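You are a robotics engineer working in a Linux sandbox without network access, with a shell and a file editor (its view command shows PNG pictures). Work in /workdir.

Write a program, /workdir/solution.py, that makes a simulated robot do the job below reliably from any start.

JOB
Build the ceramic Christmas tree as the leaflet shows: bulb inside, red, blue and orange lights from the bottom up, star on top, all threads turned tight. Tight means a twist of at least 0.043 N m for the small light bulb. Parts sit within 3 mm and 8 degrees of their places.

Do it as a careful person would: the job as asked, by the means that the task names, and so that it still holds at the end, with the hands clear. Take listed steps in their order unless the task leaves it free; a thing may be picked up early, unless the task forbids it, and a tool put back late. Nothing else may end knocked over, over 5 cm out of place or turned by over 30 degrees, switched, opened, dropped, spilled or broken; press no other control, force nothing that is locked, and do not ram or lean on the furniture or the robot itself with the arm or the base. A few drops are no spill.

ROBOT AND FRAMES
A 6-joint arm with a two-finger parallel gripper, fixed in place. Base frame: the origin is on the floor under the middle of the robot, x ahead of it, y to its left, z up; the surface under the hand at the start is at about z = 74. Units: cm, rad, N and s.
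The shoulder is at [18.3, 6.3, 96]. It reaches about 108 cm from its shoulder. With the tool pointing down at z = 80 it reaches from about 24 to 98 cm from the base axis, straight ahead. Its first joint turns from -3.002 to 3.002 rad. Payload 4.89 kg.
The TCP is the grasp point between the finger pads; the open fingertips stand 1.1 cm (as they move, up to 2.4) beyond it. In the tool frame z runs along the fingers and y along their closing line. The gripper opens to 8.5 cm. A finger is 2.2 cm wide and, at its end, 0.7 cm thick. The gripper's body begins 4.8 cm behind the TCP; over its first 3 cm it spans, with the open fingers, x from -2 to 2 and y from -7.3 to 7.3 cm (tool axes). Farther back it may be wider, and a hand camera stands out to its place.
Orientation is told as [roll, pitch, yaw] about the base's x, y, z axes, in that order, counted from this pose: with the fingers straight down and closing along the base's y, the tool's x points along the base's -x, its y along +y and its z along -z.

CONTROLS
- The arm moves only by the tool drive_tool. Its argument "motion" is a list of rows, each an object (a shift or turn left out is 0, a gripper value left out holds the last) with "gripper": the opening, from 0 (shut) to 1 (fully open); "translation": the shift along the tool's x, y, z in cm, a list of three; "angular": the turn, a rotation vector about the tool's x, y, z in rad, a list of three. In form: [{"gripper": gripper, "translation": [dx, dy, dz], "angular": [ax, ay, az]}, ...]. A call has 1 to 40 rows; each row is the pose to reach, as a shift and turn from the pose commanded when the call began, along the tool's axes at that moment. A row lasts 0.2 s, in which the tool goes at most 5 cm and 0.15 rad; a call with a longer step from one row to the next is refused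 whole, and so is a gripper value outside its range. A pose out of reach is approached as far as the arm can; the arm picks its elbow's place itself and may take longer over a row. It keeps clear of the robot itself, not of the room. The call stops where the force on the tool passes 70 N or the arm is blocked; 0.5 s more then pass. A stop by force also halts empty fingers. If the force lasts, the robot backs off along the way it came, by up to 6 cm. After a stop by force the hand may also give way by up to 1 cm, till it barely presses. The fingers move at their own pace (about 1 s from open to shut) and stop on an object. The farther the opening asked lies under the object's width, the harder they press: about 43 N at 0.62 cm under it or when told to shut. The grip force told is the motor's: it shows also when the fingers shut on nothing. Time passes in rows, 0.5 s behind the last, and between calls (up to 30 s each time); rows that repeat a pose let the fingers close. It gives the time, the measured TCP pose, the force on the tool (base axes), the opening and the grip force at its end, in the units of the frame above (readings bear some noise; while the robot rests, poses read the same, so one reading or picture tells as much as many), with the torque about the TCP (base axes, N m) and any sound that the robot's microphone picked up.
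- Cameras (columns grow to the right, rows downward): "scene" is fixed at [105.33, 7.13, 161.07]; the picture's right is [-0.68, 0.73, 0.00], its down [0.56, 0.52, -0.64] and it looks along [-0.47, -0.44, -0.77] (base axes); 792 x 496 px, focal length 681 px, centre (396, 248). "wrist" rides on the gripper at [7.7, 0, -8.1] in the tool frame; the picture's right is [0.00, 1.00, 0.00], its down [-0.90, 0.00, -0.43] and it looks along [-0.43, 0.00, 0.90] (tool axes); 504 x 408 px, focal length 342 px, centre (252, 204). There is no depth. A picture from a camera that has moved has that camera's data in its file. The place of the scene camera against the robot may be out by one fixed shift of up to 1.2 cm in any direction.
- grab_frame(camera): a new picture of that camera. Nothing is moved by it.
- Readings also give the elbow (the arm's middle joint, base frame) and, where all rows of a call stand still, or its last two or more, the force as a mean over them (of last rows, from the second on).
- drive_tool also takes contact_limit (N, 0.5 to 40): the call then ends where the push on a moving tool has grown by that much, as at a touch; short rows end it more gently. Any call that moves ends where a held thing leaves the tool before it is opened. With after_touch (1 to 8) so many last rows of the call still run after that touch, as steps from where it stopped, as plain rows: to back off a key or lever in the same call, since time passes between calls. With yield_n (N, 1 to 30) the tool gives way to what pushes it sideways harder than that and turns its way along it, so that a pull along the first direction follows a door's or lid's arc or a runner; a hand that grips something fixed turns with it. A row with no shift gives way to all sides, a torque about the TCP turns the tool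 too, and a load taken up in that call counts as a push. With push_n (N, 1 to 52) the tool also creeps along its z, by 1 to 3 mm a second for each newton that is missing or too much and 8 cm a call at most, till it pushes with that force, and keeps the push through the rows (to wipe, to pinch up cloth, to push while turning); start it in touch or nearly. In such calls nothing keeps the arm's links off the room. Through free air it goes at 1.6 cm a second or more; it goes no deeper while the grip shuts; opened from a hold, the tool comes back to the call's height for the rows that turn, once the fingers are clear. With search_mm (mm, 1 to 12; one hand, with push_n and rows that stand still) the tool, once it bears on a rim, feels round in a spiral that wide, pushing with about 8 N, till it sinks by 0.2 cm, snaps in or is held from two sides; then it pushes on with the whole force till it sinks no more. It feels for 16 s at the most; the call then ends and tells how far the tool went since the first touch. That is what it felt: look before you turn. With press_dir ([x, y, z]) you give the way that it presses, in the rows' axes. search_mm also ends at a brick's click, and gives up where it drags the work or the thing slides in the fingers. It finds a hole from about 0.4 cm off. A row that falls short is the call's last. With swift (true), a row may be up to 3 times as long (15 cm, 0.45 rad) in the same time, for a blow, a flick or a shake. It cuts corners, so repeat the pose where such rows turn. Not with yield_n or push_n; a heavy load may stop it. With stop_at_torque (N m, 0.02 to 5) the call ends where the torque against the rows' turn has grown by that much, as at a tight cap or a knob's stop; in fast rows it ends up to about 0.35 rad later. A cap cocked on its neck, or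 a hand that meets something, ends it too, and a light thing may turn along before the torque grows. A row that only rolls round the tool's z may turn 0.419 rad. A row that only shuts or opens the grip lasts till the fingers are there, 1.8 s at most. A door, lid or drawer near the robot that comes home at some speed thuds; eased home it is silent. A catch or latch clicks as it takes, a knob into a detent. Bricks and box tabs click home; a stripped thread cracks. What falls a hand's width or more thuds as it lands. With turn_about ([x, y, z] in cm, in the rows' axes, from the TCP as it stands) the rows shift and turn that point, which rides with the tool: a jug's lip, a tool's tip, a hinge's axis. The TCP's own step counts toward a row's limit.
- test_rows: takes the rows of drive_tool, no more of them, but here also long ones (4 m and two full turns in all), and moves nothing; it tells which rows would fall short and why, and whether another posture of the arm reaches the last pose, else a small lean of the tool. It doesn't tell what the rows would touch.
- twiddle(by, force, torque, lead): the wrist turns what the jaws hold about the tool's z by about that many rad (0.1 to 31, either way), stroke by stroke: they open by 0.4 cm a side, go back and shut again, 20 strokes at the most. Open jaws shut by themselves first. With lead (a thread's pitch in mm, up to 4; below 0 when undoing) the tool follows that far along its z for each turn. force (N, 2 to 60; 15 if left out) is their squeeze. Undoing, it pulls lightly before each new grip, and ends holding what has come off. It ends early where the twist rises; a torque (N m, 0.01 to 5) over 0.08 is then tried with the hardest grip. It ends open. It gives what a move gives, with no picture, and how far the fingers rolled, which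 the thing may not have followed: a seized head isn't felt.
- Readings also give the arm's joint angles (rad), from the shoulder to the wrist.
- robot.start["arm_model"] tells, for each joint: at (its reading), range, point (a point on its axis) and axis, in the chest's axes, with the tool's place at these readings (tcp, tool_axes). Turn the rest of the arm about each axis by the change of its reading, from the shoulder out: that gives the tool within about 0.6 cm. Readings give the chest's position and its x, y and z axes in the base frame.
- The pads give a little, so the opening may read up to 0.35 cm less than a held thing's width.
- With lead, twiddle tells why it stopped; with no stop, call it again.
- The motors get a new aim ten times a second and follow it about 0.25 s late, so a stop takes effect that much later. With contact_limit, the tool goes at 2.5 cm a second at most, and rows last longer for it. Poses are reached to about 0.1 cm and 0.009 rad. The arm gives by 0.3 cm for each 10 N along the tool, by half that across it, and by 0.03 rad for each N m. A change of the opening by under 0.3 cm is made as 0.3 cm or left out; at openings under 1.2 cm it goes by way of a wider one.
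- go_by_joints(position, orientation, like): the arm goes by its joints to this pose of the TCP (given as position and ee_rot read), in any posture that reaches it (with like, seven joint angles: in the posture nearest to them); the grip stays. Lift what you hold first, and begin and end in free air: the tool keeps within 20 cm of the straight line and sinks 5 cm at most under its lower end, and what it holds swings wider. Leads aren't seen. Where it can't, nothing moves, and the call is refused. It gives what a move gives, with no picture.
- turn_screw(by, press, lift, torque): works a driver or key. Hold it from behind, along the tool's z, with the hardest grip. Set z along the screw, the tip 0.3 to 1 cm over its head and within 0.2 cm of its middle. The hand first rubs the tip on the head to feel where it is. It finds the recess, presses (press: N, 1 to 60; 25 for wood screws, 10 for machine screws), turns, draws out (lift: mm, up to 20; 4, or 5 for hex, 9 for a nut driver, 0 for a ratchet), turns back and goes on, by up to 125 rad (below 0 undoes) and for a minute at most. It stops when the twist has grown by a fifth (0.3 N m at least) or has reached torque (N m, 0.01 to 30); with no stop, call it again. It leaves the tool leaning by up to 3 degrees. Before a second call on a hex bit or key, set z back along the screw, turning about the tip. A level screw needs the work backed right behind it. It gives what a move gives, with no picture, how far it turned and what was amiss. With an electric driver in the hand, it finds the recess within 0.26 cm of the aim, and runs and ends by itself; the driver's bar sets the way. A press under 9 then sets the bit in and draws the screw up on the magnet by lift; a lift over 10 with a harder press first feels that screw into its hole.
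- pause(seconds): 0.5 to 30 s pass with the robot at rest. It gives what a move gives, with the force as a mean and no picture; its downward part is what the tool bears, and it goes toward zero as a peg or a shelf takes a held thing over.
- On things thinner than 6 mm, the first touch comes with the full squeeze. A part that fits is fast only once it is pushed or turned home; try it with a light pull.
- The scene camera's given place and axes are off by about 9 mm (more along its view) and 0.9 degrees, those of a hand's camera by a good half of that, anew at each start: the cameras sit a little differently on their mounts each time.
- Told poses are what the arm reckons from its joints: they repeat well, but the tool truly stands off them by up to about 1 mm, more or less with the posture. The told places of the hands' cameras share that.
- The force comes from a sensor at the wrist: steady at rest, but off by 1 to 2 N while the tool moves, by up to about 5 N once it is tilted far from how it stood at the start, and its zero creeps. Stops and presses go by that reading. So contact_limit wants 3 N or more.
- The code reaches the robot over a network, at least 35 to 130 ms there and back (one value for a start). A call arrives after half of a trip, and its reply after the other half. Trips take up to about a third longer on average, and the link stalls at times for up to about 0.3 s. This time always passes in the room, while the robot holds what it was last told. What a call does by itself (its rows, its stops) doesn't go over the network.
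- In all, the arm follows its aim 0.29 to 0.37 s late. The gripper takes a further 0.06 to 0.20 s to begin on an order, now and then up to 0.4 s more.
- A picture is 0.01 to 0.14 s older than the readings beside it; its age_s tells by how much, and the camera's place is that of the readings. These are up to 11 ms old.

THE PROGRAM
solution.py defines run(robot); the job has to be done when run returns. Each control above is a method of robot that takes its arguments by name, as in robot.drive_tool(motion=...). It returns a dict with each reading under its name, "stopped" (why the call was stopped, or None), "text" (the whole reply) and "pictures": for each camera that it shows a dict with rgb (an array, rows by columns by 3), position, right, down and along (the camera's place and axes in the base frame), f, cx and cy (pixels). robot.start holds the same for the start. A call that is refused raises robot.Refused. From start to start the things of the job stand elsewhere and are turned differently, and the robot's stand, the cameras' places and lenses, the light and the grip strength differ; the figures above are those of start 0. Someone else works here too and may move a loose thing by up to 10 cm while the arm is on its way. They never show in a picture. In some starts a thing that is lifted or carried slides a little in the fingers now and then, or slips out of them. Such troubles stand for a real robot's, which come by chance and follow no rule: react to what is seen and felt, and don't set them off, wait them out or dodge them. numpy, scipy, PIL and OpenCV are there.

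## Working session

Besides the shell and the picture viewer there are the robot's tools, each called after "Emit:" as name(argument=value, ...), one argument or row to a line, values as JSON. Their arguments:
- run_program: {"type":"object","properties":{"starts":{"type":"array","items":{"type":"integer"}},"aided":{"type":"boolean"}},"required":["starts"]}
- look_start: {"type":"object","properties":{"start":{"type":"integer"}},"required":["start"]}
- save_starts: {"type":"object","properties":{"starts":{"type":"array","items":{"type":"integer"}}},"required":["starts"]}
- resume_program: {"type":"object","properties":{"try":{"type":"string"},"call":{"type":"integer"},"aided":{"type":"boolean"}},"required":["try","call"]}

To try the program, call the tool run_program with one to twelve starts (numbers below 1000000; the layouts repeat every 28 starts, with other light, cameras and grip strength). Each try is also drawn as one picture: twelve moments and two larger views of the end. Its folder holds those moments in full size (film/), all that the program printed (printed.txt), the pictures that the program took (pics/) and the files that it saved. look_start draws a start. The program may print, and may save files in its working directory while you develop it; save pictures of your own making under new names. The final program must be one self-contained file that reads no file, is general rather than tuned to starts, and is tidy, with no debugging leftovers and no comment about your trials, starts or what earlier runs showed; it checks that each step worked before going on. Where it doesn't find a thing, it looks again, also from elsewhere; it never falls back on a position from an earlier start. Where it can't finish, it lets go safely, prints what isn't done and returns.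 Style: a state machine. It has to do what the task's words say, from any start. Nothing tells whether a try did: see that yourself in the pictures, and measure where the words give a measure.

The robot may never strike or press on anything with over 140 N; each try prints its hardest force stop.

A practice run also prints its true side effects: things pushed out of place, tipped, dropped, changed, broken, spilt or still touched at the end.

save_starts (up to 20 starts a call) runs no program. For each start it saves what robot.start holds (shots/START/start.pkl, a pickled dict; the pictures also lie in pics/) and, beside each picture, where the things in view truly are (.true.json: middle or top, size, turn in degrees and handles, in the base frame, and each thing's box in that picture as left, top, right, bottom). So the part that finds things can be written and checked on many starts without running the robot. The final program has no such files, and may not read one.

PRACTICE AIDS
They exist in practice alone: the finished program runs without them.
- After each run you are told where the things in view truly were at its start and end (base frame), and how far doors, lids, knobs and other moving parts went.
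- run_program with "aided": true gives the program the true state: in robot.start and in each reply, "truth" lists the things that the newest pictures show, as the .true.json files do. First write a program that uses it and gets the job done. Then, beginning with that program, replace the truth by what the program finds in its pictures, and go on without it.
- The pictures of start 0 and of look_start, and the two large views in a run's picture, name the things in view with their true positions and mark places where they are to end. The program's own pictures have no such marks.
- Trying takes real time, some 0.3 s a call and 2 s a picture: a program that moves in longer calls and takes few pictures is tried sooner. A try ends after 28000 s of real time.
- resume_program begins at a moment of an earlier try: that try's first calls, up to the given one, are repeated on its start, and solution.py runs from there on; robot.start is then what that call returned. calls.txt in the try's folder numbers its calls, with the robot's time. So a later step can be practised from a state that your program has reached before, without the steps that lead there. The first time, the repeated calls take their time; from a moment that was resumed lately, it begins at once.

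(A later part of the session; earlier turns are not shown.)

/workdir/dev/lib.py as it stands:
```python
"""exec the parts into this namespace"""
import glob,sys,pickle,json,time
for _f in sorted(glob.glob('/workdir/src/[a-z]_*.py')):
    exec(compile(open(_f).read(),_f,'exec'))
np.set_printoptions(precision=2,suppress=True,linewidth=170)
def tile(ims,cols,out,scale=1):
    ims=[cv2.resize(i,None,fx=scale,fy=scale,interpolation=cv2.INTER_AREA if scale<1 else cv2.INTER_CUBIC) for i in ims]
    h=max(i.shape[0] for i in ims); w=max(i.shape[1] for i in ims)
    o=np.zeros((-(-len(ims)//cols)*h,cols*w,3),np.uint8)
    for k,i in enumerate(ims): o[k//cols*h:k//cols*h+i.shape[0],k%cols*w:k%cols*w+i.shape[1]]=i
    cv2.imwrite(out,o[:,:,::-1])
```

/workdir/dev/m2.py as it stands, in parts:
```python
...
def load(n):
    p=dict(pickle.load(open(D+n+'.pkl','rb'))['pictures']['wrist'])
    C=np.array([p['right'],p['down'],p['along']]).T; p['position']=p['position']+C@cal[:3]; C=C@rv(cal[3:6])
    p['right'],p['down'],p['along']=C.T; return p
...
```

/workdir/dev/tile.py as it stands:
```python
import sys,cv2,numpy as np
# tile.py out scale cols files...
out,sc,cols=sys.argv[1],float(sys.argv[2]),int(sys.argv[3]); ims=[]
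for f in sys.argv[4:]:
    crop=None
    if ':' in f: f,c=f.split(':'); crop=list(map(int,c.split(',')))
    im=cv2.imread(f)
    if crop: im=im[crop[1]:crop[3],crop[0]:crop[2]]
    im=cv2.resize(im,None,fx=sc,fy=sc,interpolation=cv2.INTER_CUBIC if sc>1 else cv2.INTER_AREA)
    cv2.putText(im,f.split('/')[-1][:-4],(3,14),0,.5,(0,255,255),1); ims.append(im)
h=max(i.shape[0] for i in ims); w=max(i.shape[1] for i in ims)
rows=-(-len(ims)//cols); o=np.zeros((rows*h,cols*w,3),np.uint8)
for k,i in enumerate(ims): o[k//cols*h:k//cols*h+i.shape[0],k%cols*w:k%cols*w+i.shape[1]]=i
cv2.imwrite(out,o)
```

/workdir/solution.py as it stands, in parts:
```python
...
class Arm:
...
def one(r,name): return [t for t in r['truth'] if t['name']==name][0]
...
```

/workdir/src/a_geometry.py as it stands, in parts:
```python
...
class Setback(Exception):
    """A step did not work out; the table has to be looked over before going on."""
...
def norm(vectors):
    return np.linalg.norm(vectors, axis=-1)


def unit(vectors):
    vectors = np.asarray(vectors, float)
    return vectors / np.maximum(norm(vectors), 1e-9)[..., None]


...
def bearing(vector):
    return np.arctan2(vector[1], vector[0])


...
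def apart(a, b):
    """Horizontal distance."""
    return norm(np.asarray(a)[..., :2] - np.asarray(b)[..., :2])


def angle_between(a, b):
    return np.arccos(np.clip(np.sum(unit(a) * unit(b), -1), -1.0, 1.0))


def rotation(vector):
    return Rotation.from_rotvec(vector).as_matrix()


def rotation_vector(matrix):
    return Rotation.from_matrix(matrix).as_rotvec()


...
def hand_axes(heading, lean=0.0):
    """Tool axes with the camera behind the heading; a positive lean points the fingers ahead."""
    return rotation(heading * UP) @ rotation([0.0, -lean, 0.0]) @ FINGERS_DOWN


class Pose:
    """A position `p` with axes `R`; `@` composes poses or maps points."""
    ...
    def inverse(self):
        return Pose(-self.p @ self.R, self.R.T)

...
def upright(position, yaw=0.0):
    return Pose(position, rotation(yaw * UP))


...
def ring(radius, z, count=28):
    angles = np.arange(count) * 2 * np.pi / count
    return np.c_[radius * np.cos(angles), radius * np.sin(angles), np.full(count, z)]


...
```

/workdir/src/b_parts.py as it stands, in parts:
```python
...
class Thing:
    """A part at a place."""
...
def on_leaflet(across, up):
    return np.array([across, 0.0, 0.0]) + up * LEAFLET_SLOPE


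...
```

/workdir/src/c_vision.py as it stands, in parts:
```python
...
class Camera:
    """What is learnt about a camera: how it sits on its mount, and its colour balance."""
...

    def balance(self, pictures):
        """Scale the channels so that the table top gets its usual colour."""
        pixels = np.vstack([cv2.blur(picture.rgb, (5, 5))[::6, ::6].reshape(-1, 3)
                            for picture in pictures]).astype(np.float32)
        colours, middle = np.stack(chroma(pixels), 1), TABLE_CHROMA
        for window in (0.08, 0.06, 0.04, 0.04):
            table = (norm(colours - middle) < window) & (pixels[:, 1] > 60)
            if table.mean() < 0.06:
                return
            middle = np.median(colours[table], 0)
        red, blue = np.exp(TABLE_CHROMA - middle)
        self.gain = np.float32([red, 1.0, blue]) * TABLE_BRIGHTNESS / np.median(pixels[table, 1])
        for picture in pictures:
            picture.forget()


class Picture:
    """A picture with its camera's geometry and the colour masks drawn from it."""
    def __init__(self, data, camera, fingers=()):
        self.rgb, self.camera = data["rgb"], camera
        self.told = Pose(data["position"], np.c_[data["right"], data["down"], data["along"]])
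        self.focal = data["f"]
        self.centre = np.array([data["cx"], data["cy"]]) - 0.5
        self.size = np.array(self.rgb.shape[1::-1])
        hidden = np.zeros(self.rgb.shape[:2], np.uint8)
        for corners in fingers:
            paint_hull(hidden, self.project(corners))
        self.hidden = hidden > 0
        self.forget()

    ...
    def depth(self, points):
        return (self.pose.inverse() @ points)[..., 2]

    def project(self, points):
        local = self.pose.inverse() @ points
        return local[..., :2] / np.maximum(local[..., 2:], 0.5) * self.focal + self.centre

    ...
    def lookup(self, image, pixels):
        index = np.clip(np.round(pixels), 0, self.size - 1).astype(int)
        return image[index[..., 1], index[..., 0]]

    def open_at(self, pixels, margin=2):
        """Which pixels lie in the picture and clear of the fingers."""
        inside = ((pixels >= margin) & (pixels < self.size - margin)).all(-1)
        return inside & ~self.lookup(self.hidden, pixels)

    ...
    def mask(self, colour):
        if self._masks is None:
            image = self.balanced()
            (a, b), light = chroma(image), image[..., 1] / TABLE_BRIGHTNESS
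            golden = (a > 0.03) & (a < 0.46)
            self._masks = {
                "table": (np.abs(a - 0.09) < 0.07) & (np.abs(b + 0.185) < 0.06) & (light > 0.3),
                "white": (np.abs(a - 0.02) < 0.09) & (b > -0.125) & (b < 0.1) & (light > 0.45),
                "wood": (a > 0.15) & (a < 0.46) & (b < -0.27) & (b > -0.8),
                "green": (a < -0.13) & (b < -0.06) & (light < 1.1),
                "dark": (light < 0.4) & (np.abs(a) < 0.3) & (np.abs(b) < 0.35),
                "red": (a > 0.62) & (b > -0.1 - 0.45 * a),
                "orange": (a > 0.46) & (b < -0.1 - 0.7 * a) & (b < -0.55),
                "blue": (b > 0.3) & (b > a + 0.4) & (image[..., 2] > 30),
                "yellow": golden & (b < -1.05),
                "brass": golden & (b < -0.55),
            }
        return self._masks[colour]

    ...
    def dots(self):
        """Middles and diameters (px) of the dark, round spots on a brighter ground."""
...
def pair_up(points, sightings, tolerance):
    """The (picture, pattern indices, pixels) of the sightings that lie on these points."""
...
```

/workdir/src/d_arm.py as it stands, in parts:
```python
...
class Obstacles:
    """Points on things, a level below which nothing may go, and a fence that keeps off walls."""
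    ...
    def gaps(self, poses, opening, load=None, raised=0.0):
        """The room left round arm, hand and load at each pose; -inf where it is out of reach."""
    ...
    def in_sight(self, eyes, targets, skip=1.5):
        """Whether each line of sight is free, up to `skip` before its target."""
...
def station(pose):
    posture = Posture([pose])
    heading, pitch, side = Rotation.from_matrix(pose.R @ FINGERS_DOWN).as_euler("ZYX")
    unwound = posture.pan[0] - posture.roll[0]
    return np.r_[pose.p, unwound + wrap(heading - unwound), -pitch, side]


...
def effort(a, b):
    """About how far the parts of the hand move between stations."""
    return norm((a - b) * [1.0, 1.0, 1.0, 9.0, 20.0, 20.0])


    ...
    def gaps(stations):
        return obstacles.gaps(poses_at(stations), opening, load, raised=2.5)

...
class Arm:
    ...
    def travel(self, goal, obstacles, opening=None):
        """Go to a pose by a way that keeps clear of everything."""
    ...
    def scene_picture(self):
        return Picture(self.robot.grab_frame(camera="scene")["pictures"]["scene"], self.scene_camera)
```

View /workdir/tmp/a.png

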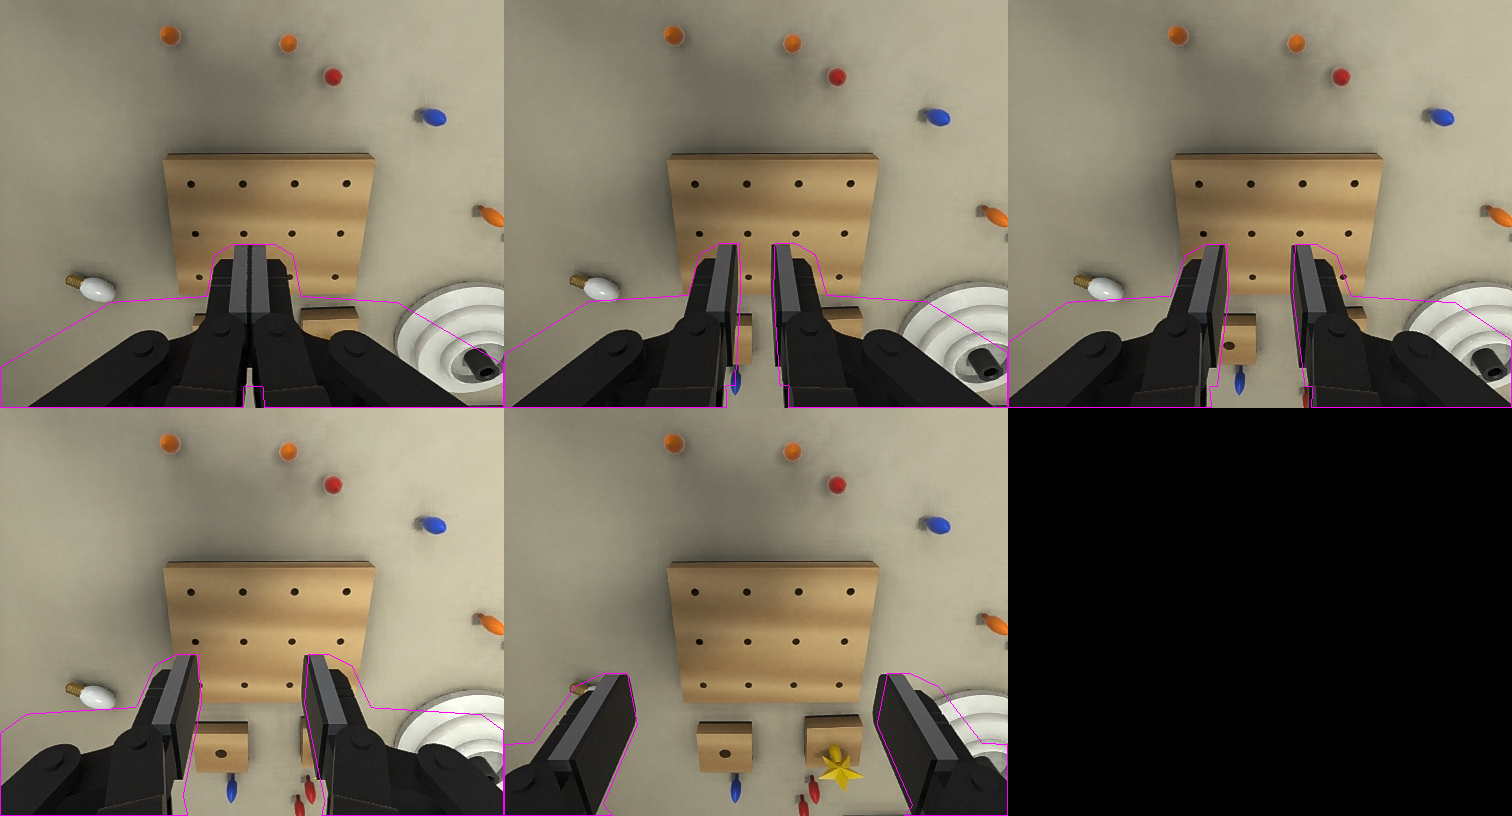

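```bash
cd /workdir && cat > src/e_find.py <<'E'
# ---------------------------------------------------------------------------------------------
# Finding the large things
# ---------------------------------------------------------------------------------------------

def box_corners(length, width, height):
    return np.array(list(itertools.product((-length / 2, length / 2), (-width / 2, width / 2),
                                           (0.0, height))))


def frame_points(length, width, z, count):
    """Points round a rectangle, clear of its corners."""
    shares = np.linspace(-0.38, 0.38, count)
    return np.array([[side * length / 2, share * width, z] for side in (-1, 1) for share in shares]
                    + [[share * length, side * width / 2, z] for side in (-1, 1) for share in shares])


# What is to be seen on and round each thing: (points, colour, weight), the weights adding to one.
SIGNS = {
    TREE: [(ring(5.0, 5.0, 8), "green", 0.3), (ring(2.5, 11.0, 6), "green", 0.3),
           (ring(1.0, 15.0, 4), "green", 0.2), (ring(0.3, 19.0, 2), "green", 0.2)],
    FOOT: [(ring(4.8, 3.0, 10), "white", 0.35), (ring(6.5, 1.0, 10), "white", 0.2),
           (ring(0.4, 5.0, 4), "dark", 0.2), (ring(9.0, 1.0, 12), "table", 0.25)],
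    BOARD: [(frame_points(16.3, 12.7, 2.0, 4), "wood", 0.45), (ring(3.5, 2.0, 6), "wood", 0.2),
            (frame_points(20.5, 17.0, 2.0, 4), "table", 0.35)],
    BLOCK: [(frame_points(4.6, 4.6, 2.0, 3), "wood", 0.6),
            (frame_points(8.0, 8.0, 2.0, 3), "table", 0.4)],
    LEAFLET: [(np.array([on_leaflet(*place) for place in LEAFLET_TREES]), "green", 0.7),
              (np.array([on_leaflet(*place) for place in LEAFLET_BLANKS]), "paper", 0.3)],
}


class Chart:
    """A plan of the table on which pictures vote for the colour at each place and height."""

    CELL = 0.5

    def __init__(self, pictures, table, corners):
        self.pictures, self.table, self.votes = pictures, table, {}
        low, high = corners.min(0) - 8.0, corners.max(0) + 8.0
        self.cells = np.stack(np.meshgrid(*map(np.arange, low, high, [self.CELL] * 2)), -1)

    def share(self, colour, height):
        """The share of the pictures in which each cell has the colour at this height."""
        key = colour, round(height * 2) / 2
        if key not in self.votes:
            points = np.dstack([self.cells, np.full(self.cells.shape[:2], self.table + key[1])])
            hits, shown = np.zeros((2, *self.cells.shape[:2]), np.float32)
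            for picture in self.pictures:
                pixels = picture.project(points)
                seen = picture.open_at(pixels) & (picture.depth(points) > 3.0)
                shown += seen
                hits += seen & picture.lookup(picture.mask(colour), pixels)
            self.votes[key] = hits / (shown + 0.3)
        return self.votes[key]

    def outline(self):
        """Corners of the table top, as far as it has been seen; None if it is not in view."""
        top = cv2.morphologyEx((self.share("table", 0.0) > 0.45).astype(np.uint8), cv2.MORPH_OPEN,
                               np.ones((9, 9), np.uint8))
        count, labels, stats, _ = cv2.connectedComponentsWithStats(top)
        if count < 2:
            return None
        cells = self.cells[labels == 1 + np.argmax(stats[1:, 4])].astype(np.float32)
        return cv2.approxPolyDP(cv2.convexHull(cells), 1.0, True)[:, 0].astype(float)

    def search(self, kind, yaws, avoid=()):
        """The pose at which the signs of a thing fit best, and their score (0 to 1)."""
        free = np.ones(self.cells.shape[:2], bool)
        for place, radius in avoid:
            free &= apart(self.cells, place) > radius
        best = -1.0, None
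        for yaw in yaws:
            score = np.zeros(free.shape, np.float32)
            for points, colour, weight in SIGNS[kind]:
                for x, y, z in upright((0.0, 0.0, 0.0), yaw) @ points:
                    shift = np.float32([[1, 0, -x / self.CELL], [0, 1, -y / self.CELL]])
                    score += weight / len(points) * cv2.warpAffine(self.share(colour, z), shift,
                                                                   free.shape[::-1])
            score = cv2.GaussianBlur(score, (0, 0), 1.0) * free
            cell = np.unravel_index(np.argmax(score), score.shape)
            if score[cell] > best[0]:
                best = score[cell], upright((*self.cells[cell], self.table), yaw)
        return best[::-1]


def dot_sightings(pictures, pattern, place, diameter):
    """The dark dots in each picture that are about as large as a hole near this place."""
    sightings = []
    for picture in pictures:
        pixels, sizes = picture.dots()
        sizes = sizes * picture.depth(place) / picture.focal
        fitting = (sizes > 0.5 * diameter) & (sizes < 1.9 * diameter)
        sightings.append((picture, pixels[fitting], np.arange(len(pattern))))
    return sightings


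def calibrate(camera, board, pictures):
    """Fit the camera's mount and the board's pose together to the holes of the board."""
    def unpack(values):
        camera.mount = Pose(values[:3], rotation(values[3:6]))
        return upright(board.p + values[6:9], board.yaw + values[9])

    def errors(values):
        holes = unpack(values) @ BOARD_HOLES
        return np.concatenate([(picture.project(holes[indices]) - pixels).ravel()
                               for picture, indices, pixels in pairs] + [0.3 * values[:6] / slack])

    slack = np.array([0.5, 0.5, 0.5, 0.01, 0.01, 0.01])
    sightings = dot_sightings(pictures, BOARD_HOLES, board.p, 2 * BOARD_HOLE_RADIUS)
    state = np.r_[camera.mount.p, rotation_vector(camera.mount.R), np.zeros(4)]
    for tolerance in (2.0, 0.8, 0.3):
        pairs = pair_up(unpack(state) @ BOARD_HOLES, sightings, tolerance)
        state = least_squares(errors, state, loss="soft_l1", f_scale=0.5, x_scale="jac").x
    misses = errors(state)[:-6]
    return unpack(state), len(misses) >= 90 and np.median(np.abs(misses)) < 0.4


E
cat > src/f_world.py <<'E'
# ---------------------------------------------------------------------------------------------
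# What stands where
# ---------------------------------------------------------------------------------------------

TABLE_HEIGHT = 74.0     # a first guess; it is measured on the board
TALLEST = 27.5          # nothing on the table is taller
REACH = 110.0


class World:
    """What is known of the table and the things on it."""

    def __init__(self, start):
        self.table = TABLE_HEIGHT
        self.corners = ARM_BASE[:2] + 1.25 * REACH * ring(1.0, 0.0, 8)[:, :2]
        self.visited = np.vstack([start[:2] + ring(14.0, 0.0, 8)[:, :2], ARM_BASE[:2]])

    def fence(self):
        """Half-planes round the table and the robot; no wall can stand within them."""
        return ConvexHull(np.vstack([self.corners, self.visited])).equations

    def headroom(self):
        """Obstacles for as long as the things' places are not known."""
        return Obstacles(ARM_BASE[None], self.table + TALLEST - 2.5, self.fence())

    def on_table(self, points, margin=0.0):
        sides = ConvexHull(self.corners).equations
        return (np.asarray(points)[..., :2] @ sides[:, :2].T + sides[:, 2]).max(-1) < -margin

    def trace_table(self, pictures):
        everywhere = ARM_BASE[:2] + 1.25 * REACH * np.array([[-0.5, -1.0], [1.0, 1.0]])
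        corners = Chart(pictures, self.table, everywhere).outline()
        if corners is None or len(corners) < 3:
            raise Setback("the table is not in view")
        self.corners = corners


def in_frame(pose, points):
    """Which points the hand camera shows well from this tool pose, with the fingers open."""
    local = (pose @ WRIST_CAMERA).inverse() @ points
    across, down = np.abs(local[:, 0]) / local[:, 2], local[:, 1] / local[:, 2]
    return ((local[:, 2] > 0) & (norm(local) < 62.0) & (across < 0.68) & (down > -0.54)
            & ((down < 0.12) | ((across < 0.28) & (down < 0.5))))


class Scout:
    """Takes the pictures from which the world is known."""

    def __init__(self, arm, world):
        self.arm, self.world = arm, world
        self.chance = np.random.default_rng(1)

    def rise(self):
        """Go straight up, or up and inward, to above everything on the table."""
        arm = self.arm
        rise = self.world.table + TALLEST + 6.0 - arm.pose.p[2]
        if rise > 0:
            arm.shift(rise * UP, 3.0)

    def sweep(self):
        """Pictures from above that show each part of the table from several sides."""
        arm, world = self.arm, self.world
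        scene, pictures, poses = arm.scene_picture(), [], []
        arm.scene_camera.balance([scene])
        world.trace_table([scene])
        while len(pictures) < 12:
            low, high = world.corners.min(0), world.corners.max(0)
            spots = np.c_[self.chance.uniform(low, high, (900, 2)), np.full(900, world.table)]
            spots = spots[world.on_table(spots) & (apart(spots, ARM_BASE) < REACH)]
            counts = sum((in_frame(pose, spots) for pose in poses), np.zeros(len(spots), int))
            worth = np.interp(counts, [0, 1, 2, 3], [1.0, 1.0, 0.5, 0.0]) / len(spots)
            options = [Pose(spot + (TALLEST + 7.0) * UP, hand_axes(
                bearing(spot - ARM_BASE) + self.chance.uniform(-2.0, 2.0),
                self.chance.uniform(-0.4, 0.1))) for spot in spots]
            obstacles, here = world.headroom(), station(arm.pose)
            options = [pose for pose, gap in zip(options, obstacles.gaps(options, FULL_OPENING))
                       if gap > 2.9 and all(apart((pose @ WRIST_CAMERA).p, picture.pose.p) > 14.0
                                            for picture in pictures)]
            gains = [worth @ in_frame(pose, spots) for pose in options]
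            if not options or max(gains) < 0.035:
                break
            pose = max(zip(options, gains), key=lambda option: option[1] * (
                1.0 - 0.003 * effort(station(option[0]), here)))[0]
            arm.travel(pose, obstacles, FULL_OPENING)
            poses.append(pose)
            pictures.append(arm.picture())
            arm.camera.balance(pictures)
            world.trace_table([scene] + pictures)
        return scene, pictures


E
cat > dev/build.py <<'E'
"""build.py [tail.py] : concatenates src parts (and a dev tail) into solution.py"""
import glob,sys
text=''.join(open(f).read() for f in sorted(glob.glob('/workdir/src/[a-z]_*.py')))
for t in sys.argv[1:]: text+='\n\n'+open(t).read()
open('/workdir/solution.py','w').write(text.rstrip('\n')+'\n')
print(len(text.split('\n')),'lines')
E
cat > dev/rec.py <<'E'
import pickle as _pk, time as _tm, traceback as _tb
class Recorder:
    def __init__(s,robot):
        s.r=robot; s.start=robot.start; s.Refused=robot.Refused; s.log=[('start',{},s.slim(robot.start))]; s.n=0
    def slim(s,rep):
        rep=dict(rep)
        if rep.get('pictures'):
            rep['pictures']={k:{**v,'rgb':cv2.imencode('.png',np.ascontiguousarray(v['rgb']))[1]} for k,v in rep['pictures'].items()}
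        return rep
    def __getattr__(s,name):
        def call(**kw):
            rep=getattr(s.r,name)(**kw); s.n+=1; s.log.append((name,kw,s.slim(rep))); return rep
        return call
    def save(s): _pk.dump(s.log,open('log.pkl','wb'))
_run=run
def run(robot):
    global REC
    np.set_printoptions(precision=2,suppress=True,linewidth=170)
    REC=Recorder(robot); t=_tm.process_time()
    try: _run(REC)
    except Exception: print('EXC',_tb.format_exc())
    finally: REC.save(); print('cpu %.0f calls %d'%(_tm.process_time()-t,REC.n))
E
cat > dev/x_sweep.py <<'E'
def run(robot):
    arm=Arm(robot); world=World(arm.pose.p); sc=Scout(arm,world); sc.rise()
    scene,pics=sc.sweep()
    ch=Chart([scene]+pics,world.table,world.corners)
    board,s=ch.search(BOARD,np.arange(0,np.pi,0.07))
    print(len(pics),world.corners.round(),board.p,board.yaw,s)
E
python - <<'E'
import re
p='/workdir/src/c_vision.py'; s=open(p).read()
s=s.replace('''                "wood": (a > 0.15)''','''                "paper": (np.abs(a - 0.04) < 0.09) & (b > -0.17) & (b < 0.05) & (light > 0.45),
                "wood": (a > 0.15)''')
open(p,'w').write(s)
E
cat > dev/t2.py <<'E'
from lib import *
ims=[]
for s in range(28):
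    st=pickle.load(open(f'/workdir/shots/{s}/start.pkl','rb'))
    cam=Camera(); P=Picture(st['pictures']['scene'],cam); cam.balance([P])
    w=World(np.array(st['position'])); t=time.time(); w.trace_table([P]); 
    im=np.clip(P.rgb*cam.gain,0,255).astype(np.uint8); im[P.mask('table')]=im[P.mask('table')]*[.6,1,.6]
    cv2.polylines(im,[P.project(np.c_[w.corners,np.full(len(w.corners),74)]).astype(np.int32)],True,(255,0,255),2); cv2.putText(im,str(s),(5,35),0,1.4,(255,255,0),3)
    ims.append(im); print(s,cam.gain,round(time.time()-t,2),w.corners.min(0),w.corners.max(0))
tile(ims,5,'/workdir/tmp/a.png',.48)
E
cd dev; python t2.py
```

```text
0 [0.96 0.95 0.94] 0.15 [  8.75 -90.  ] [114.75 -21.  ]
1 [1.04 1.04 1.01] 0.09 [   0.25 -102.  ] [127.75 -32.  ]
2 [1.05 1.05 1.06] 0.08 [  8.25 -89.5 ] [119.75 -22.  ]
3 [1.07 1.08 1.11] 0.09 [ -2.75 -97.  ] [125.25 -27.5 ]
4 [1.01 0.97 0.97] 0.08 [ 11.25 -97.  ] [127.75 -29.5 ]
5 [1.05 1.05 1.06] 0.08 [  8.25 -91.  ] [ 88.75 -22.5 ]
6 [0.98 0.99 0.98] 0.08 [   4.75 -105.5 ] [133.25 -35.5 ]
7 [1.   1.02 1.04] 0.08 [ -0.25 -92.5 ] [126.75 -23.  ]
8 [0.89 0.88 0.87] 0.08 [  5.75 -92.5 ] [130.75 -24.  ]
9 [1.09 1.05 1.05] 0.09 [  5.75 -92.  ] [136.75 -22.  ]
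10 [1.01 1.07 1.1 ] 0.08 [  -0.75 -102.5 ] [121.75 -34.  ]
11 [1.04 1.01 1.  ] 0.08 [ -4.75 -99.5 ] [123.25 -29.5 ]
12 [1.03 1.03 1.04] 0.08 [ 48.25 -57.  ] [115.25  57.5 ]
13 [1.08 1.03 1.  ] 0.08 [  1.25 -96.  ] [114.75 -27.  ]
14 [1.01 0.99 0.96] 0.08 [  8.25 -92.5 ] [124.25 -23.5 ]
15 [1.09 1.08 1.06] 0.09 [ 15.75 -92.5 ] [139.75 -23.5 ]
16 [1.19 1.16 1.15] 0.09 [  6.25 -94.5 ] [129.25 -28.  ]
17 [0.98 1.01 1.05] 0.08 [  9.75 -92.  ] [103.75 -22.  ]
18 [0.97 0.97 0.94] 0.09 [  12.75 -102.5 ] [136.75 -30.5 ]
19 [0.82 0.78 0.76] 0.1 [ -4.25 -93.  ] [121.25 -25.  ]
20 [1.31 1.26 1.22] 0.09 [   1.25 -100.5 ] [127.75 -32.5 ]
21 [1.1  1.09 1.07] 0.07 [  2.25 -94.5 ] [129.75 -24.  ]
22 [1.04 1.04 1.05] 0.07 [  -2.75 -103.5 ] [125.75 -32.  ]
23 [1.09 1.04 1.07] 0.07 [ 10.75 -98.5 ] [134.25 -28.  ]
24 [1.04 1.05 1.05] 0.06 [ -2.75 -99.5 ] [105.75 -32.5 ]
25 [1.13 1.09 1.08] 0.06 [ 32.75 -79.  ] [103.75  48.5 ]
26 [0.99 0.96 0.95] 0.07 [ 25.75 -92.5 ] [134.25 -23.5 ]
27 [1.1  1.12 1.14] 0.06 [  -1.25 -106.  ] [123.25 -26.5 ]
```

View /workdir/tmp/a.png

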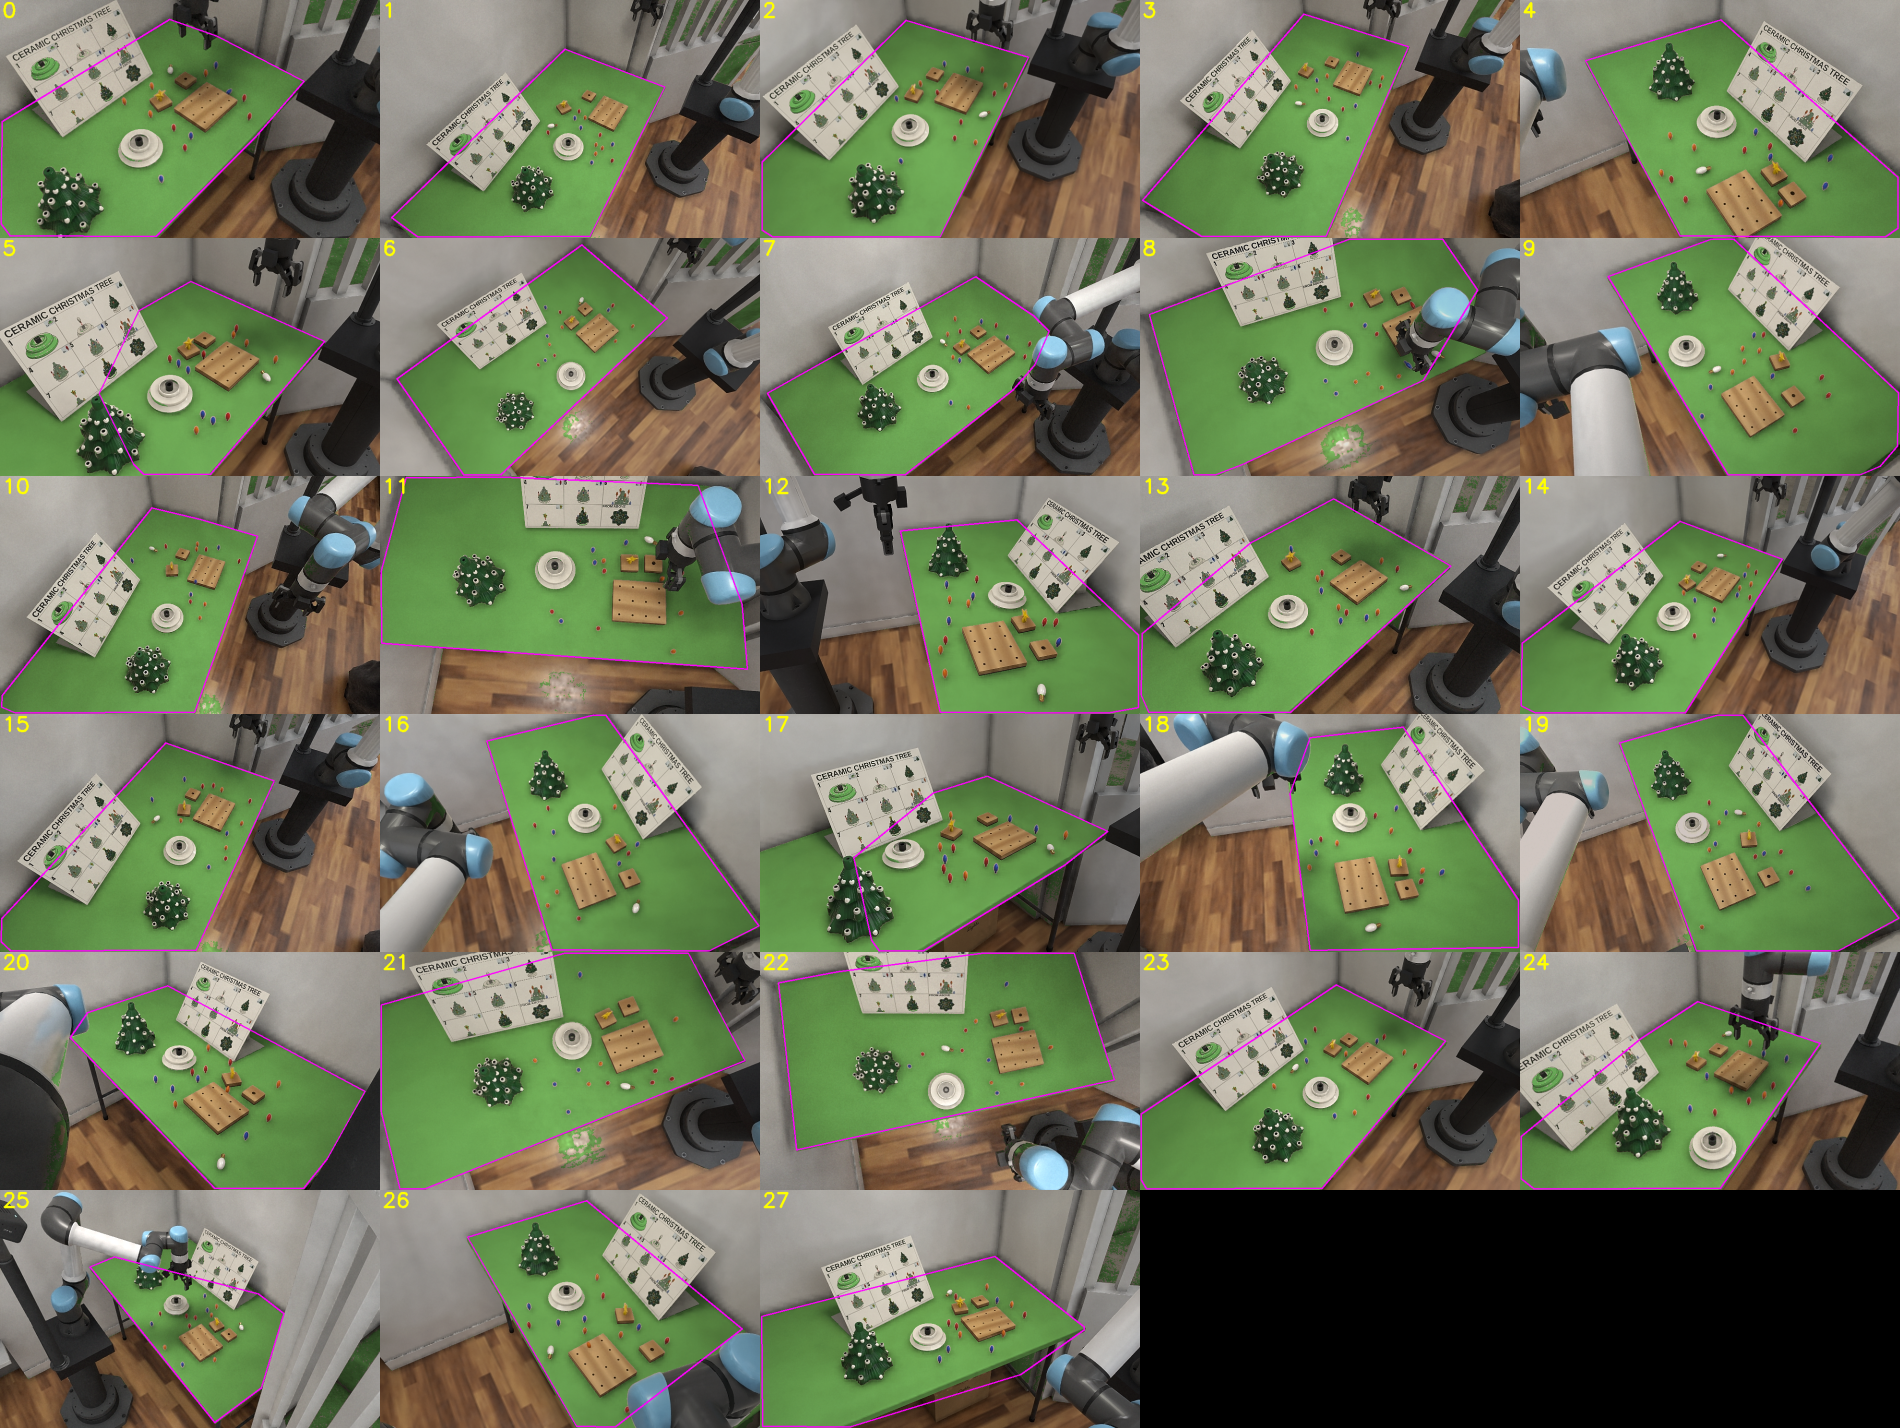

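```bash
cd /workdir && python - <<'E'
p='src/f_world.py'; s=open(p).read()
s=s.replace('''ARM_BASE[:2]])

    def fence''','''ARM_BASE[:2]])
        self.leaflet = self.board = self.foot = self.tree = None
        self.blocks = []
        self.loose = []         # lights, bulb and star that are not built in
        self.bulb = None        # the bulb, once it is in its socket
        self.fitted = {}        # lights by the number of their socket, and the star

    def things(self):
        things = [self.leaflet, self.board, self.foot, self.tree, self.bulb]
        return [thing for thing in things + self.blocks + self.loose + list(self.fitted.values())
                if thing is not None]

    def obstacles(self, without=(), extra=()):
        things = [thing for thing in self.things() if thing not in without] + list(extra)
        return Obstacles(np.vstack([thing.surface for thing in things]), self.table, self.fence())

    def fence''')
s=s.replace('''class Scout:''','''def look_at(target, distance, heading, lean):
    """The tool pose from which the hand camera has the target just above the fingers."""
    camera = Pose(R=hand_axes(heading, lean)) @ WRIST_CAMERA
    return Pose(target - camera @ (distance * unit([0.0, -0.1, 1.0])), hand_axes(heading, lean))


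class Scout:''')
s=s.rstrip('\n')+'''

    def circle(self, target, distance, count, radius=1.5, variety=0.6):
        """Pictures of a place from sides that are up to `variety` rad apart."""
        arm, obstacles = self.arm, self.world.obstacles()
        options = [look_at(target, distance * self.chance.uniform(0.9, 1.25),
                           self.chance.uniform(-np.pi, np.pi), self.chance.uniform(-0.45, 0.45))
                   for _ in range(260)]
        eyes = np.array([(pose @ WRIST_CAMERA).p for pose in options])
        usable = ((obstacles.gaps(options, FULL_OPENING, raised=2.5) > 2.0)
                  & obstacles.in_sight(eyes, target, radius))
        options = [pose for pose, good in zip(options, usable) if good]
        if len(options) < count:
            raise Setback("no place to look from")
        stations, sights = np.array([station(pose) for pose in options]), eyes[usable] - target
        novelty, chosen = np.full(len(options), variety), []
        for _ in range(count):
            last = stations[chosen[-1]] if chosen else station(arm.pose)
            chosen.append(np.argmax(novelty - 0.002 * effort(stations, last)))
            turn = np.abs(stations[:, 3] - stations[chosen[-1], 3]) if count > 3 else 0.0
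            novelty = np.minimum(novelty, angle_between(sights, sights[chosen[-1]]) + 0.25 * turn)
        pictures = []
        while chosen:
            chosen.sort(key=lambda index: -effort(stations[index], station(arm.pose)))
            arm.travel(options[chosen.pop()], obstacles, FULL_OPENING)
            pictures.append(arm.picture())
        return pictures

    def chart(self, pictures):
        """Place the large things roughly."""
        world = self.world
        chart = Chart(pictures, world.table, world.corners)

        def find(kind, yaws, avoid=()):
            pose, score = chart.search(kind, yaws, avoid)
            print(kind.name, pose.p, round(pose.yaw, 2), round(score, 2))
            return Thing(kind, pose)

        world.tree = find(TREE, [0.0])
        world.leaflet = find(LEAFLET, np.arange(0.0, 2 * np.pi, 0.04))
        world.foot = find(FOOT, [0.0])
        world.board = find(BOARD, np.arange(0.0, np.pi, 0.06))
        world.blocks, avoid = [], [(world.board.pose @ [x, 0.0, 0.0], 9.0) for x in (-2.0, 2.0)]
        for _ in range(2):
            world.blocks.append(find(BLOCK, np.arange(0.0, np.pi / 2, 0.13), avoid))
            avoid.append((world.blocks[-1].pose.p, 5.5))


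'''
open(p,'w').write(s)
E
cat > dev/x_sweep.py <<'E'
def run(robot):
    arm=Arm(robot); world=World(arm.pose.p); sc=Scout(arm,world); sc.rise()
    scene,pics=sc.sweep(); print('sweep',len(pics))
    sc.chart(pics)
    cal=sc.circle(world.board.pose.p+2*UP,24,7,variety=1.5)
    b,ok=calibrate(arm.camera,world.board.pose,cal); print('cal',ok,b.p,b.yaw,arm.camera.mount.p,rotation_vector(arm.camera.mount.R)*57.3)
    sc.circle(world.foot.pose.p+4*UP,22,2,radius=4)
    sc.circle(world.tree.pose.p+11*UP,30,3,radius=10)
E
python dev/build.py dev/x_sweep.py dev/rec.py
```

```text
1273 lines
```

Emit:
run_program(
  starts=[0,8],
  aided=true,
)

```text
start 0: the program ran to its end; ended at 98 s after 48 calls; force stops 0; side effects: none; picture: runs/010_start0/film.png
truly, at the start (base frame, cm): ceramic tree foot middle [69.6, -47.3, 76.8], turned -9.0 degrees; ceramic tree middle [96.2, -47.3, 83.9], turned -98.0 degrees; red peg light middle [56.9, -44.7, 75.9], turned 164.0 degrees; red peg light middle [36.2, -28.6, 75.9], turned -101.0 degrees; red peg light middle [60.5, -36.3, 75.9], turned -114.0 degrees; red peg light middle [30.1, -35.2, 75.9], turned 123.0 degrees; blue peg light middle [22.7, -54.2, 75.9], turned -46.0 degrees; blue peg light middle [30.3, -41.9, 74.6], turned 94.0 degrees; blue peg light middle [73.4, -34.0, 75.9], turned -81.0 degrees; blue peg light middle [55.7, -38.1, 75.9], turned -120.0 degrees; orange peg light middle [57.8, -55.0, 75.9], turned -64.0 degrees; orange peg light middle [29.0, -54.2, 75.9], turned -81.0 degrees; orange peg light middle [59.8, -66.5, 75.9], turned 69.0 degrees; orange peg light middle [47.8, -64.8, 75.9], turned 112.0 degrees; tree star middle [50.9, -56.9, 78.1], turned 167.0 degrees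; small light bulb middle [35.6, -66.9, 75.1], turned -138.0 degrees
truly, at the end (base frame, cm): ceramic tree foot middle [69.6, -47.3, 76.8], turned -9.0 degrees; ceramic tree middle [96.2, -47.3, 83.9], turned -98.0 degrees; red peg light middle [56.9, -44.7, 75.9], turned 164.0 degrees; red peg light middle [36.2, -28.6, 75.9], turned -101.0 degrees; red peg light middle [60.5, -36.3, 75.9], turned -114.0 degrees; red peg light middle [30.1, -35.2, 75.9], turned 123.0 degrees; blue peg light middle [22.7, -54.2, 75.9], turned -46.0 degrees; blue peg light middle [30.3, -41.9, 74.6], turned 94.0 degrees; blue peg light middle [73.4, -34.0, 75.9], turned -81.0 degrees; blue peg light middle [55.7, -38.1, 75.9], turned -120.0 degrees; orange peg light middle [57.8, -55.0, 75.9], turned -64.0 degrees; orange peg light middle [29.0, -54.2, 75.9], turned -81.0 degrees; orange peg light middle [59.8, -66.5, 75.9], turned 69.0 degrees
sweep 10
tree [ 92.75 -47.    74.  ] 0.0 0.74
leaflet [ 62.25 -71.5   74.  ] -3.12 0.49
foot [ 69.25 -47.5   74.  ] 0.0 0.75
board [ 41.25 -44.    74.  ] 0.0 0.81
block [ 36.25 -58.    74.  ] 0.13 0.72
block [ 50.75 -57.5   74.  ] 1.43 0.72
cal True [ 41.46 -43.39  73.95] 0.00393857899879217 [ 0.5  -0.09 -0.48] [ 0.03  0.86 -0.03]
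cpu 9 calls 48

start 8: the program ran to its end; ended at 82 s after 44 calls; force stops 0; side effects: none; picture: runs/010_start8/film.png
truly, at the start (base frame, cm): ceramic tree foot middle [70.3, -49.0, 76.8], turned 173.0 degrees; ceramic tree middle [99.6, -48.1, 83.9], turned 38.0 degrees; red peg light middle [53.3, -47.0, 75.9], turned -169.0 degrees; red peg light middle [56.8, -62.4, 75.9], turned -75.0 degrees; red peg light middle [67.3, -64.5, 75.9], turned 27.0 degrees; red peg light middle [34.0, -52.4, 74.6], turned -2.0 degrees; blue peg light middle [77.2, -32.3, 75.9], turned 64.0 degrees; blue peg light middle [47.8, -31.4, 74.6], turned 16.0 degrees; blue peg light middle [55.8, -52.1, 75.9], turned 88.0 degrees; blue peg light middle [78.8, -38.2, 75.9], turned -34.0 degrees; orange peg light middle [63.4, -34.3, 75.9], turned -157.0 degrees; orange peg light middle [53.5, -28.8, 75.9], turned -140.0 degrees; orange peg light middle [68.9, -33.3, 75.9], turned -178.0 degrees; orange peg light middle [61.3, -27.5, 75.9], turned -123.0 degrees; tree star middle [47.2, -61.8, 78.1], turned -178.0 degrees; small light bulb middle [35.6, -30.2, 75.1], turned 130.0 degrees
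truly, at the end (base frame, cm): ceramic tree foot middle [70.3, -49.0, 76.8], turned 173.0 degrees; ceramic tree middle [99.6, -48.1, 83.9], turned 38.0 degrees; red peg light middle [34.0, -52.4, 74.6], turned -2.0 degrees; blue peg light middle [77.2, -32.3, 75.9], turned 64.0 degrees; blue peg light middle [47.8, -31.4, 74.6], turned 16.0 degrees; blue peg light middle [78.8, -38.2, 75.9], turned -34.0 degrees; orange peg light middle [63.4, -34.3, 75.9], turned -157.0 degrees; orange peg light middle [53.5, -28.8, 75.9], turned -140.0 degrees; orange peg light middle [68.9, -33.3, 75.9], turned -178.0 degrees; orange peg light middle [61.3, -27.5, 75.9], turned -123.0 degrees; small light bulb middle [35.6, -30.2, 75.1], turned 130.0 degrees; tree leaflet middle [78.5, -79.8, 87.3], turned 174.0 degrees
sweep 8
tree [ 96.25 -46.5   74.  ] 0.0 0.71
leaflet [ 78.75 -70.    74.  ] 3.08 0.53
foot [ 70.25 -49.    74.  ] 0.0 0.81
board [ 40.25 -43.5   74.  ] 0.0 0.88
block [ 36.25 -58.    74.  ] 0.13 0.84
block [ 47.25 -62.    74.  ] 0.13 0.82
cal True [ 39.93 -43.07  73.99] 0.03544067935411943 [-0.4   0.07 -0.1 ] [0.34 0.37 0.11]
cpu 7 calls 44
```

```bash
cd /workdir && python dev/tile.py tmp/a.png 0.62 6 runs/010_start0/pics/*wrist.png
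```

```text
(no output)
```

View /workdir/tmp/a.png

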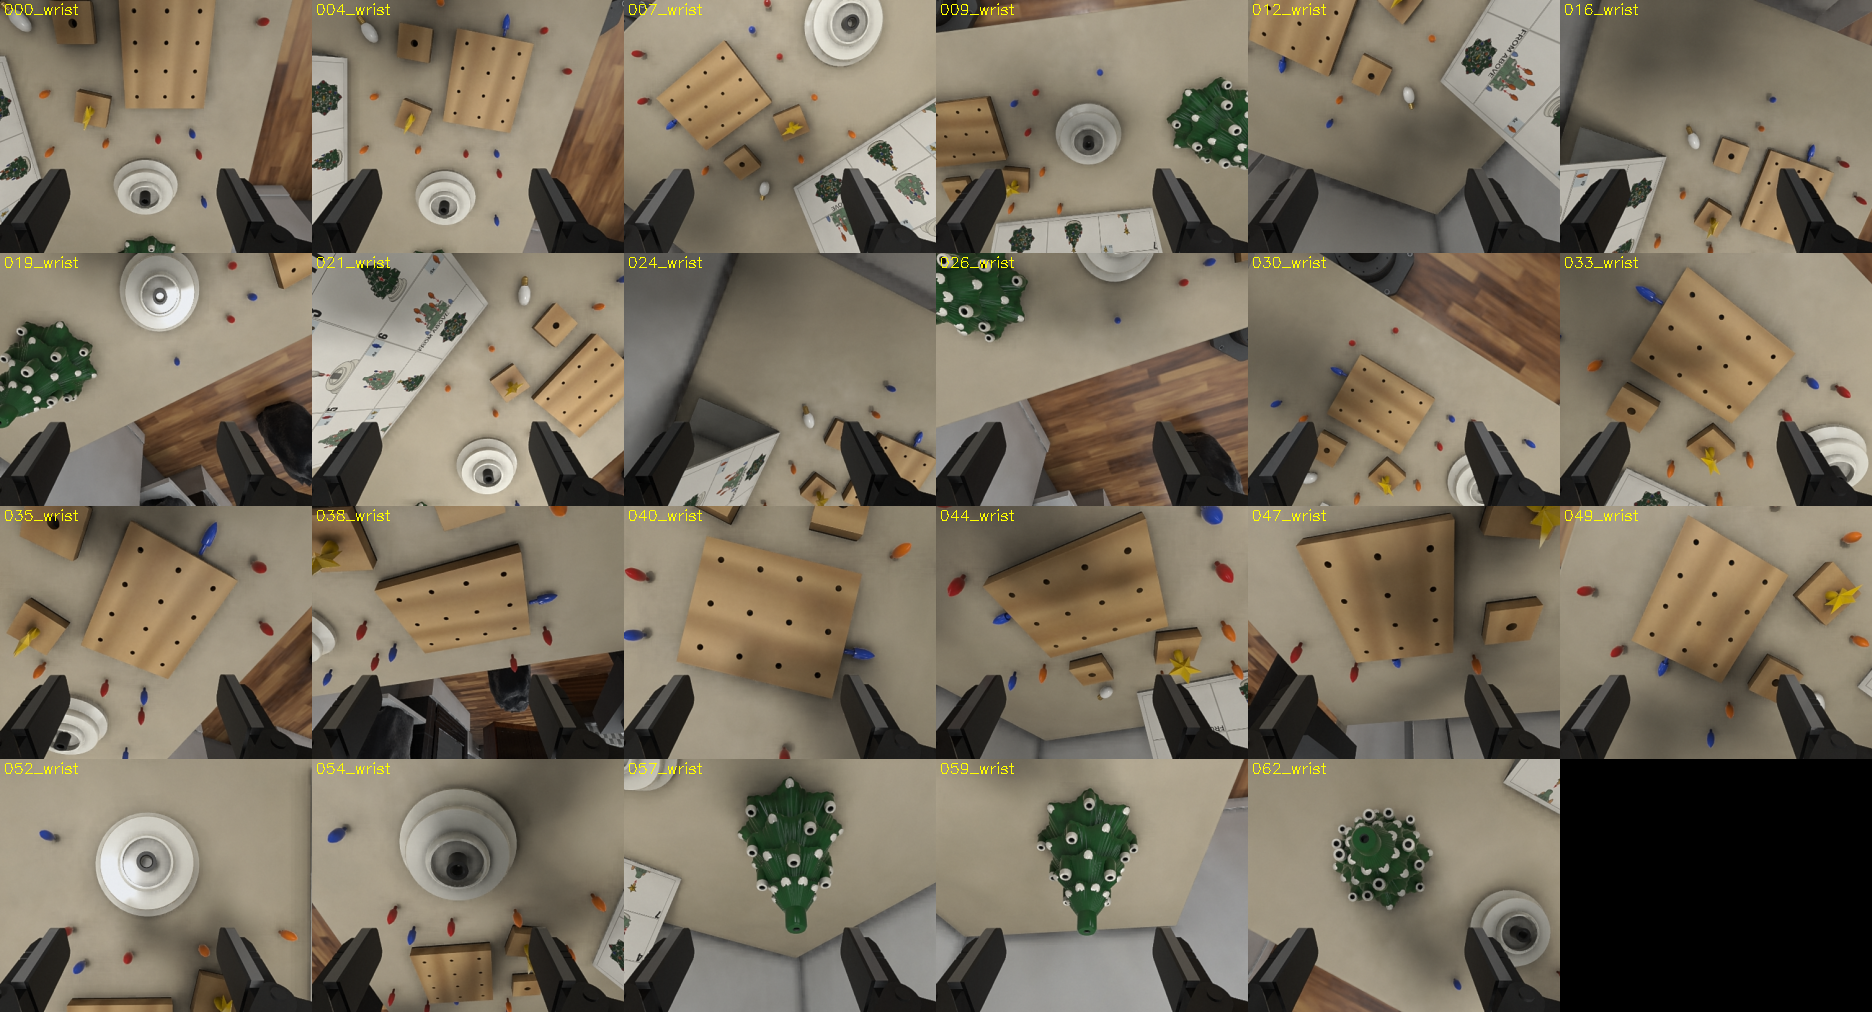

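```bash
cd /workdir && python - <<'E'
p='src/f_world.py'; s=open(p).read()
s=s.replace('''            counts = sum((in_frame(pose, spots) for pose in poses), np.zeros(len(spots), int))
            worth = np.interp(counts, [0, 1, 2, 3], [1.0, 1.0, 0.5, 0.0]) / len(spots)
            options = [Pose(spot + (TALLEST + 7.0) * UP, hand_axes(
                bearing(spot - ARM_BASE) + self.chance.uniform(-2.0, 2.0),
                self.chance.uniform(-0.4, 0.1))) for spot in spots]
''','''            options = [Pose(spot + (TALLEST + self.chance.uniform(6.0, 14.0)) * UP, hand_axes(
                bearing(spot - ARM_BASE) + self.chance.uniform(-2.0, 2.0),
                self.chance.uniform(-0.4, 0.3))) for spot in spots]
            spots[::3, 2] += TREE_HEIGHT
            counts = sum((in_frame(pose, spots) for pose in poses), np.zeros(len(spots), int))
            worth = np.interp(counts, [0, 1, 2, 3], [1.0, 1.0, 0.5, 0.0]) / len(spots)
''').replace("norm(local) < 62.0","norm(local) < 66.0").replace("max(gains) < 0.035","max(gains) < 0.04")
open(p,'w').write(s)
p='src/e_find.py'; s=open(p).read()
s=s.replace('''    TREE: [(ring(5.0, 5.0, 8), "green", 0.3), (ring(2.5, 11.0, 6), "green", 0.3),
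           (ring(1.0, 15.0, 4), "green", 0.2), (ring(0.3, 19.0, 2), "green", 0.2)],''','''    TREE: [(ring(7.0, 1.0, 8), "green", 0.35), (ring(4.0, 9.0, 8), "green", 0.25),
           (ring(1.5, 15.0, 4), "green", 0.15), (ring(0.5, 19.0, 4), "green", 0.25),
           (ring(3.5, 20.0, 8), "green", -0.25), (ring(11.5, 1.0, 8), "green", -0.3)],''')
open(p,'w').write(s)
E
python dev/build.py dev/x_sweep.py dev/rec.py
```

```text
1275 lines
```

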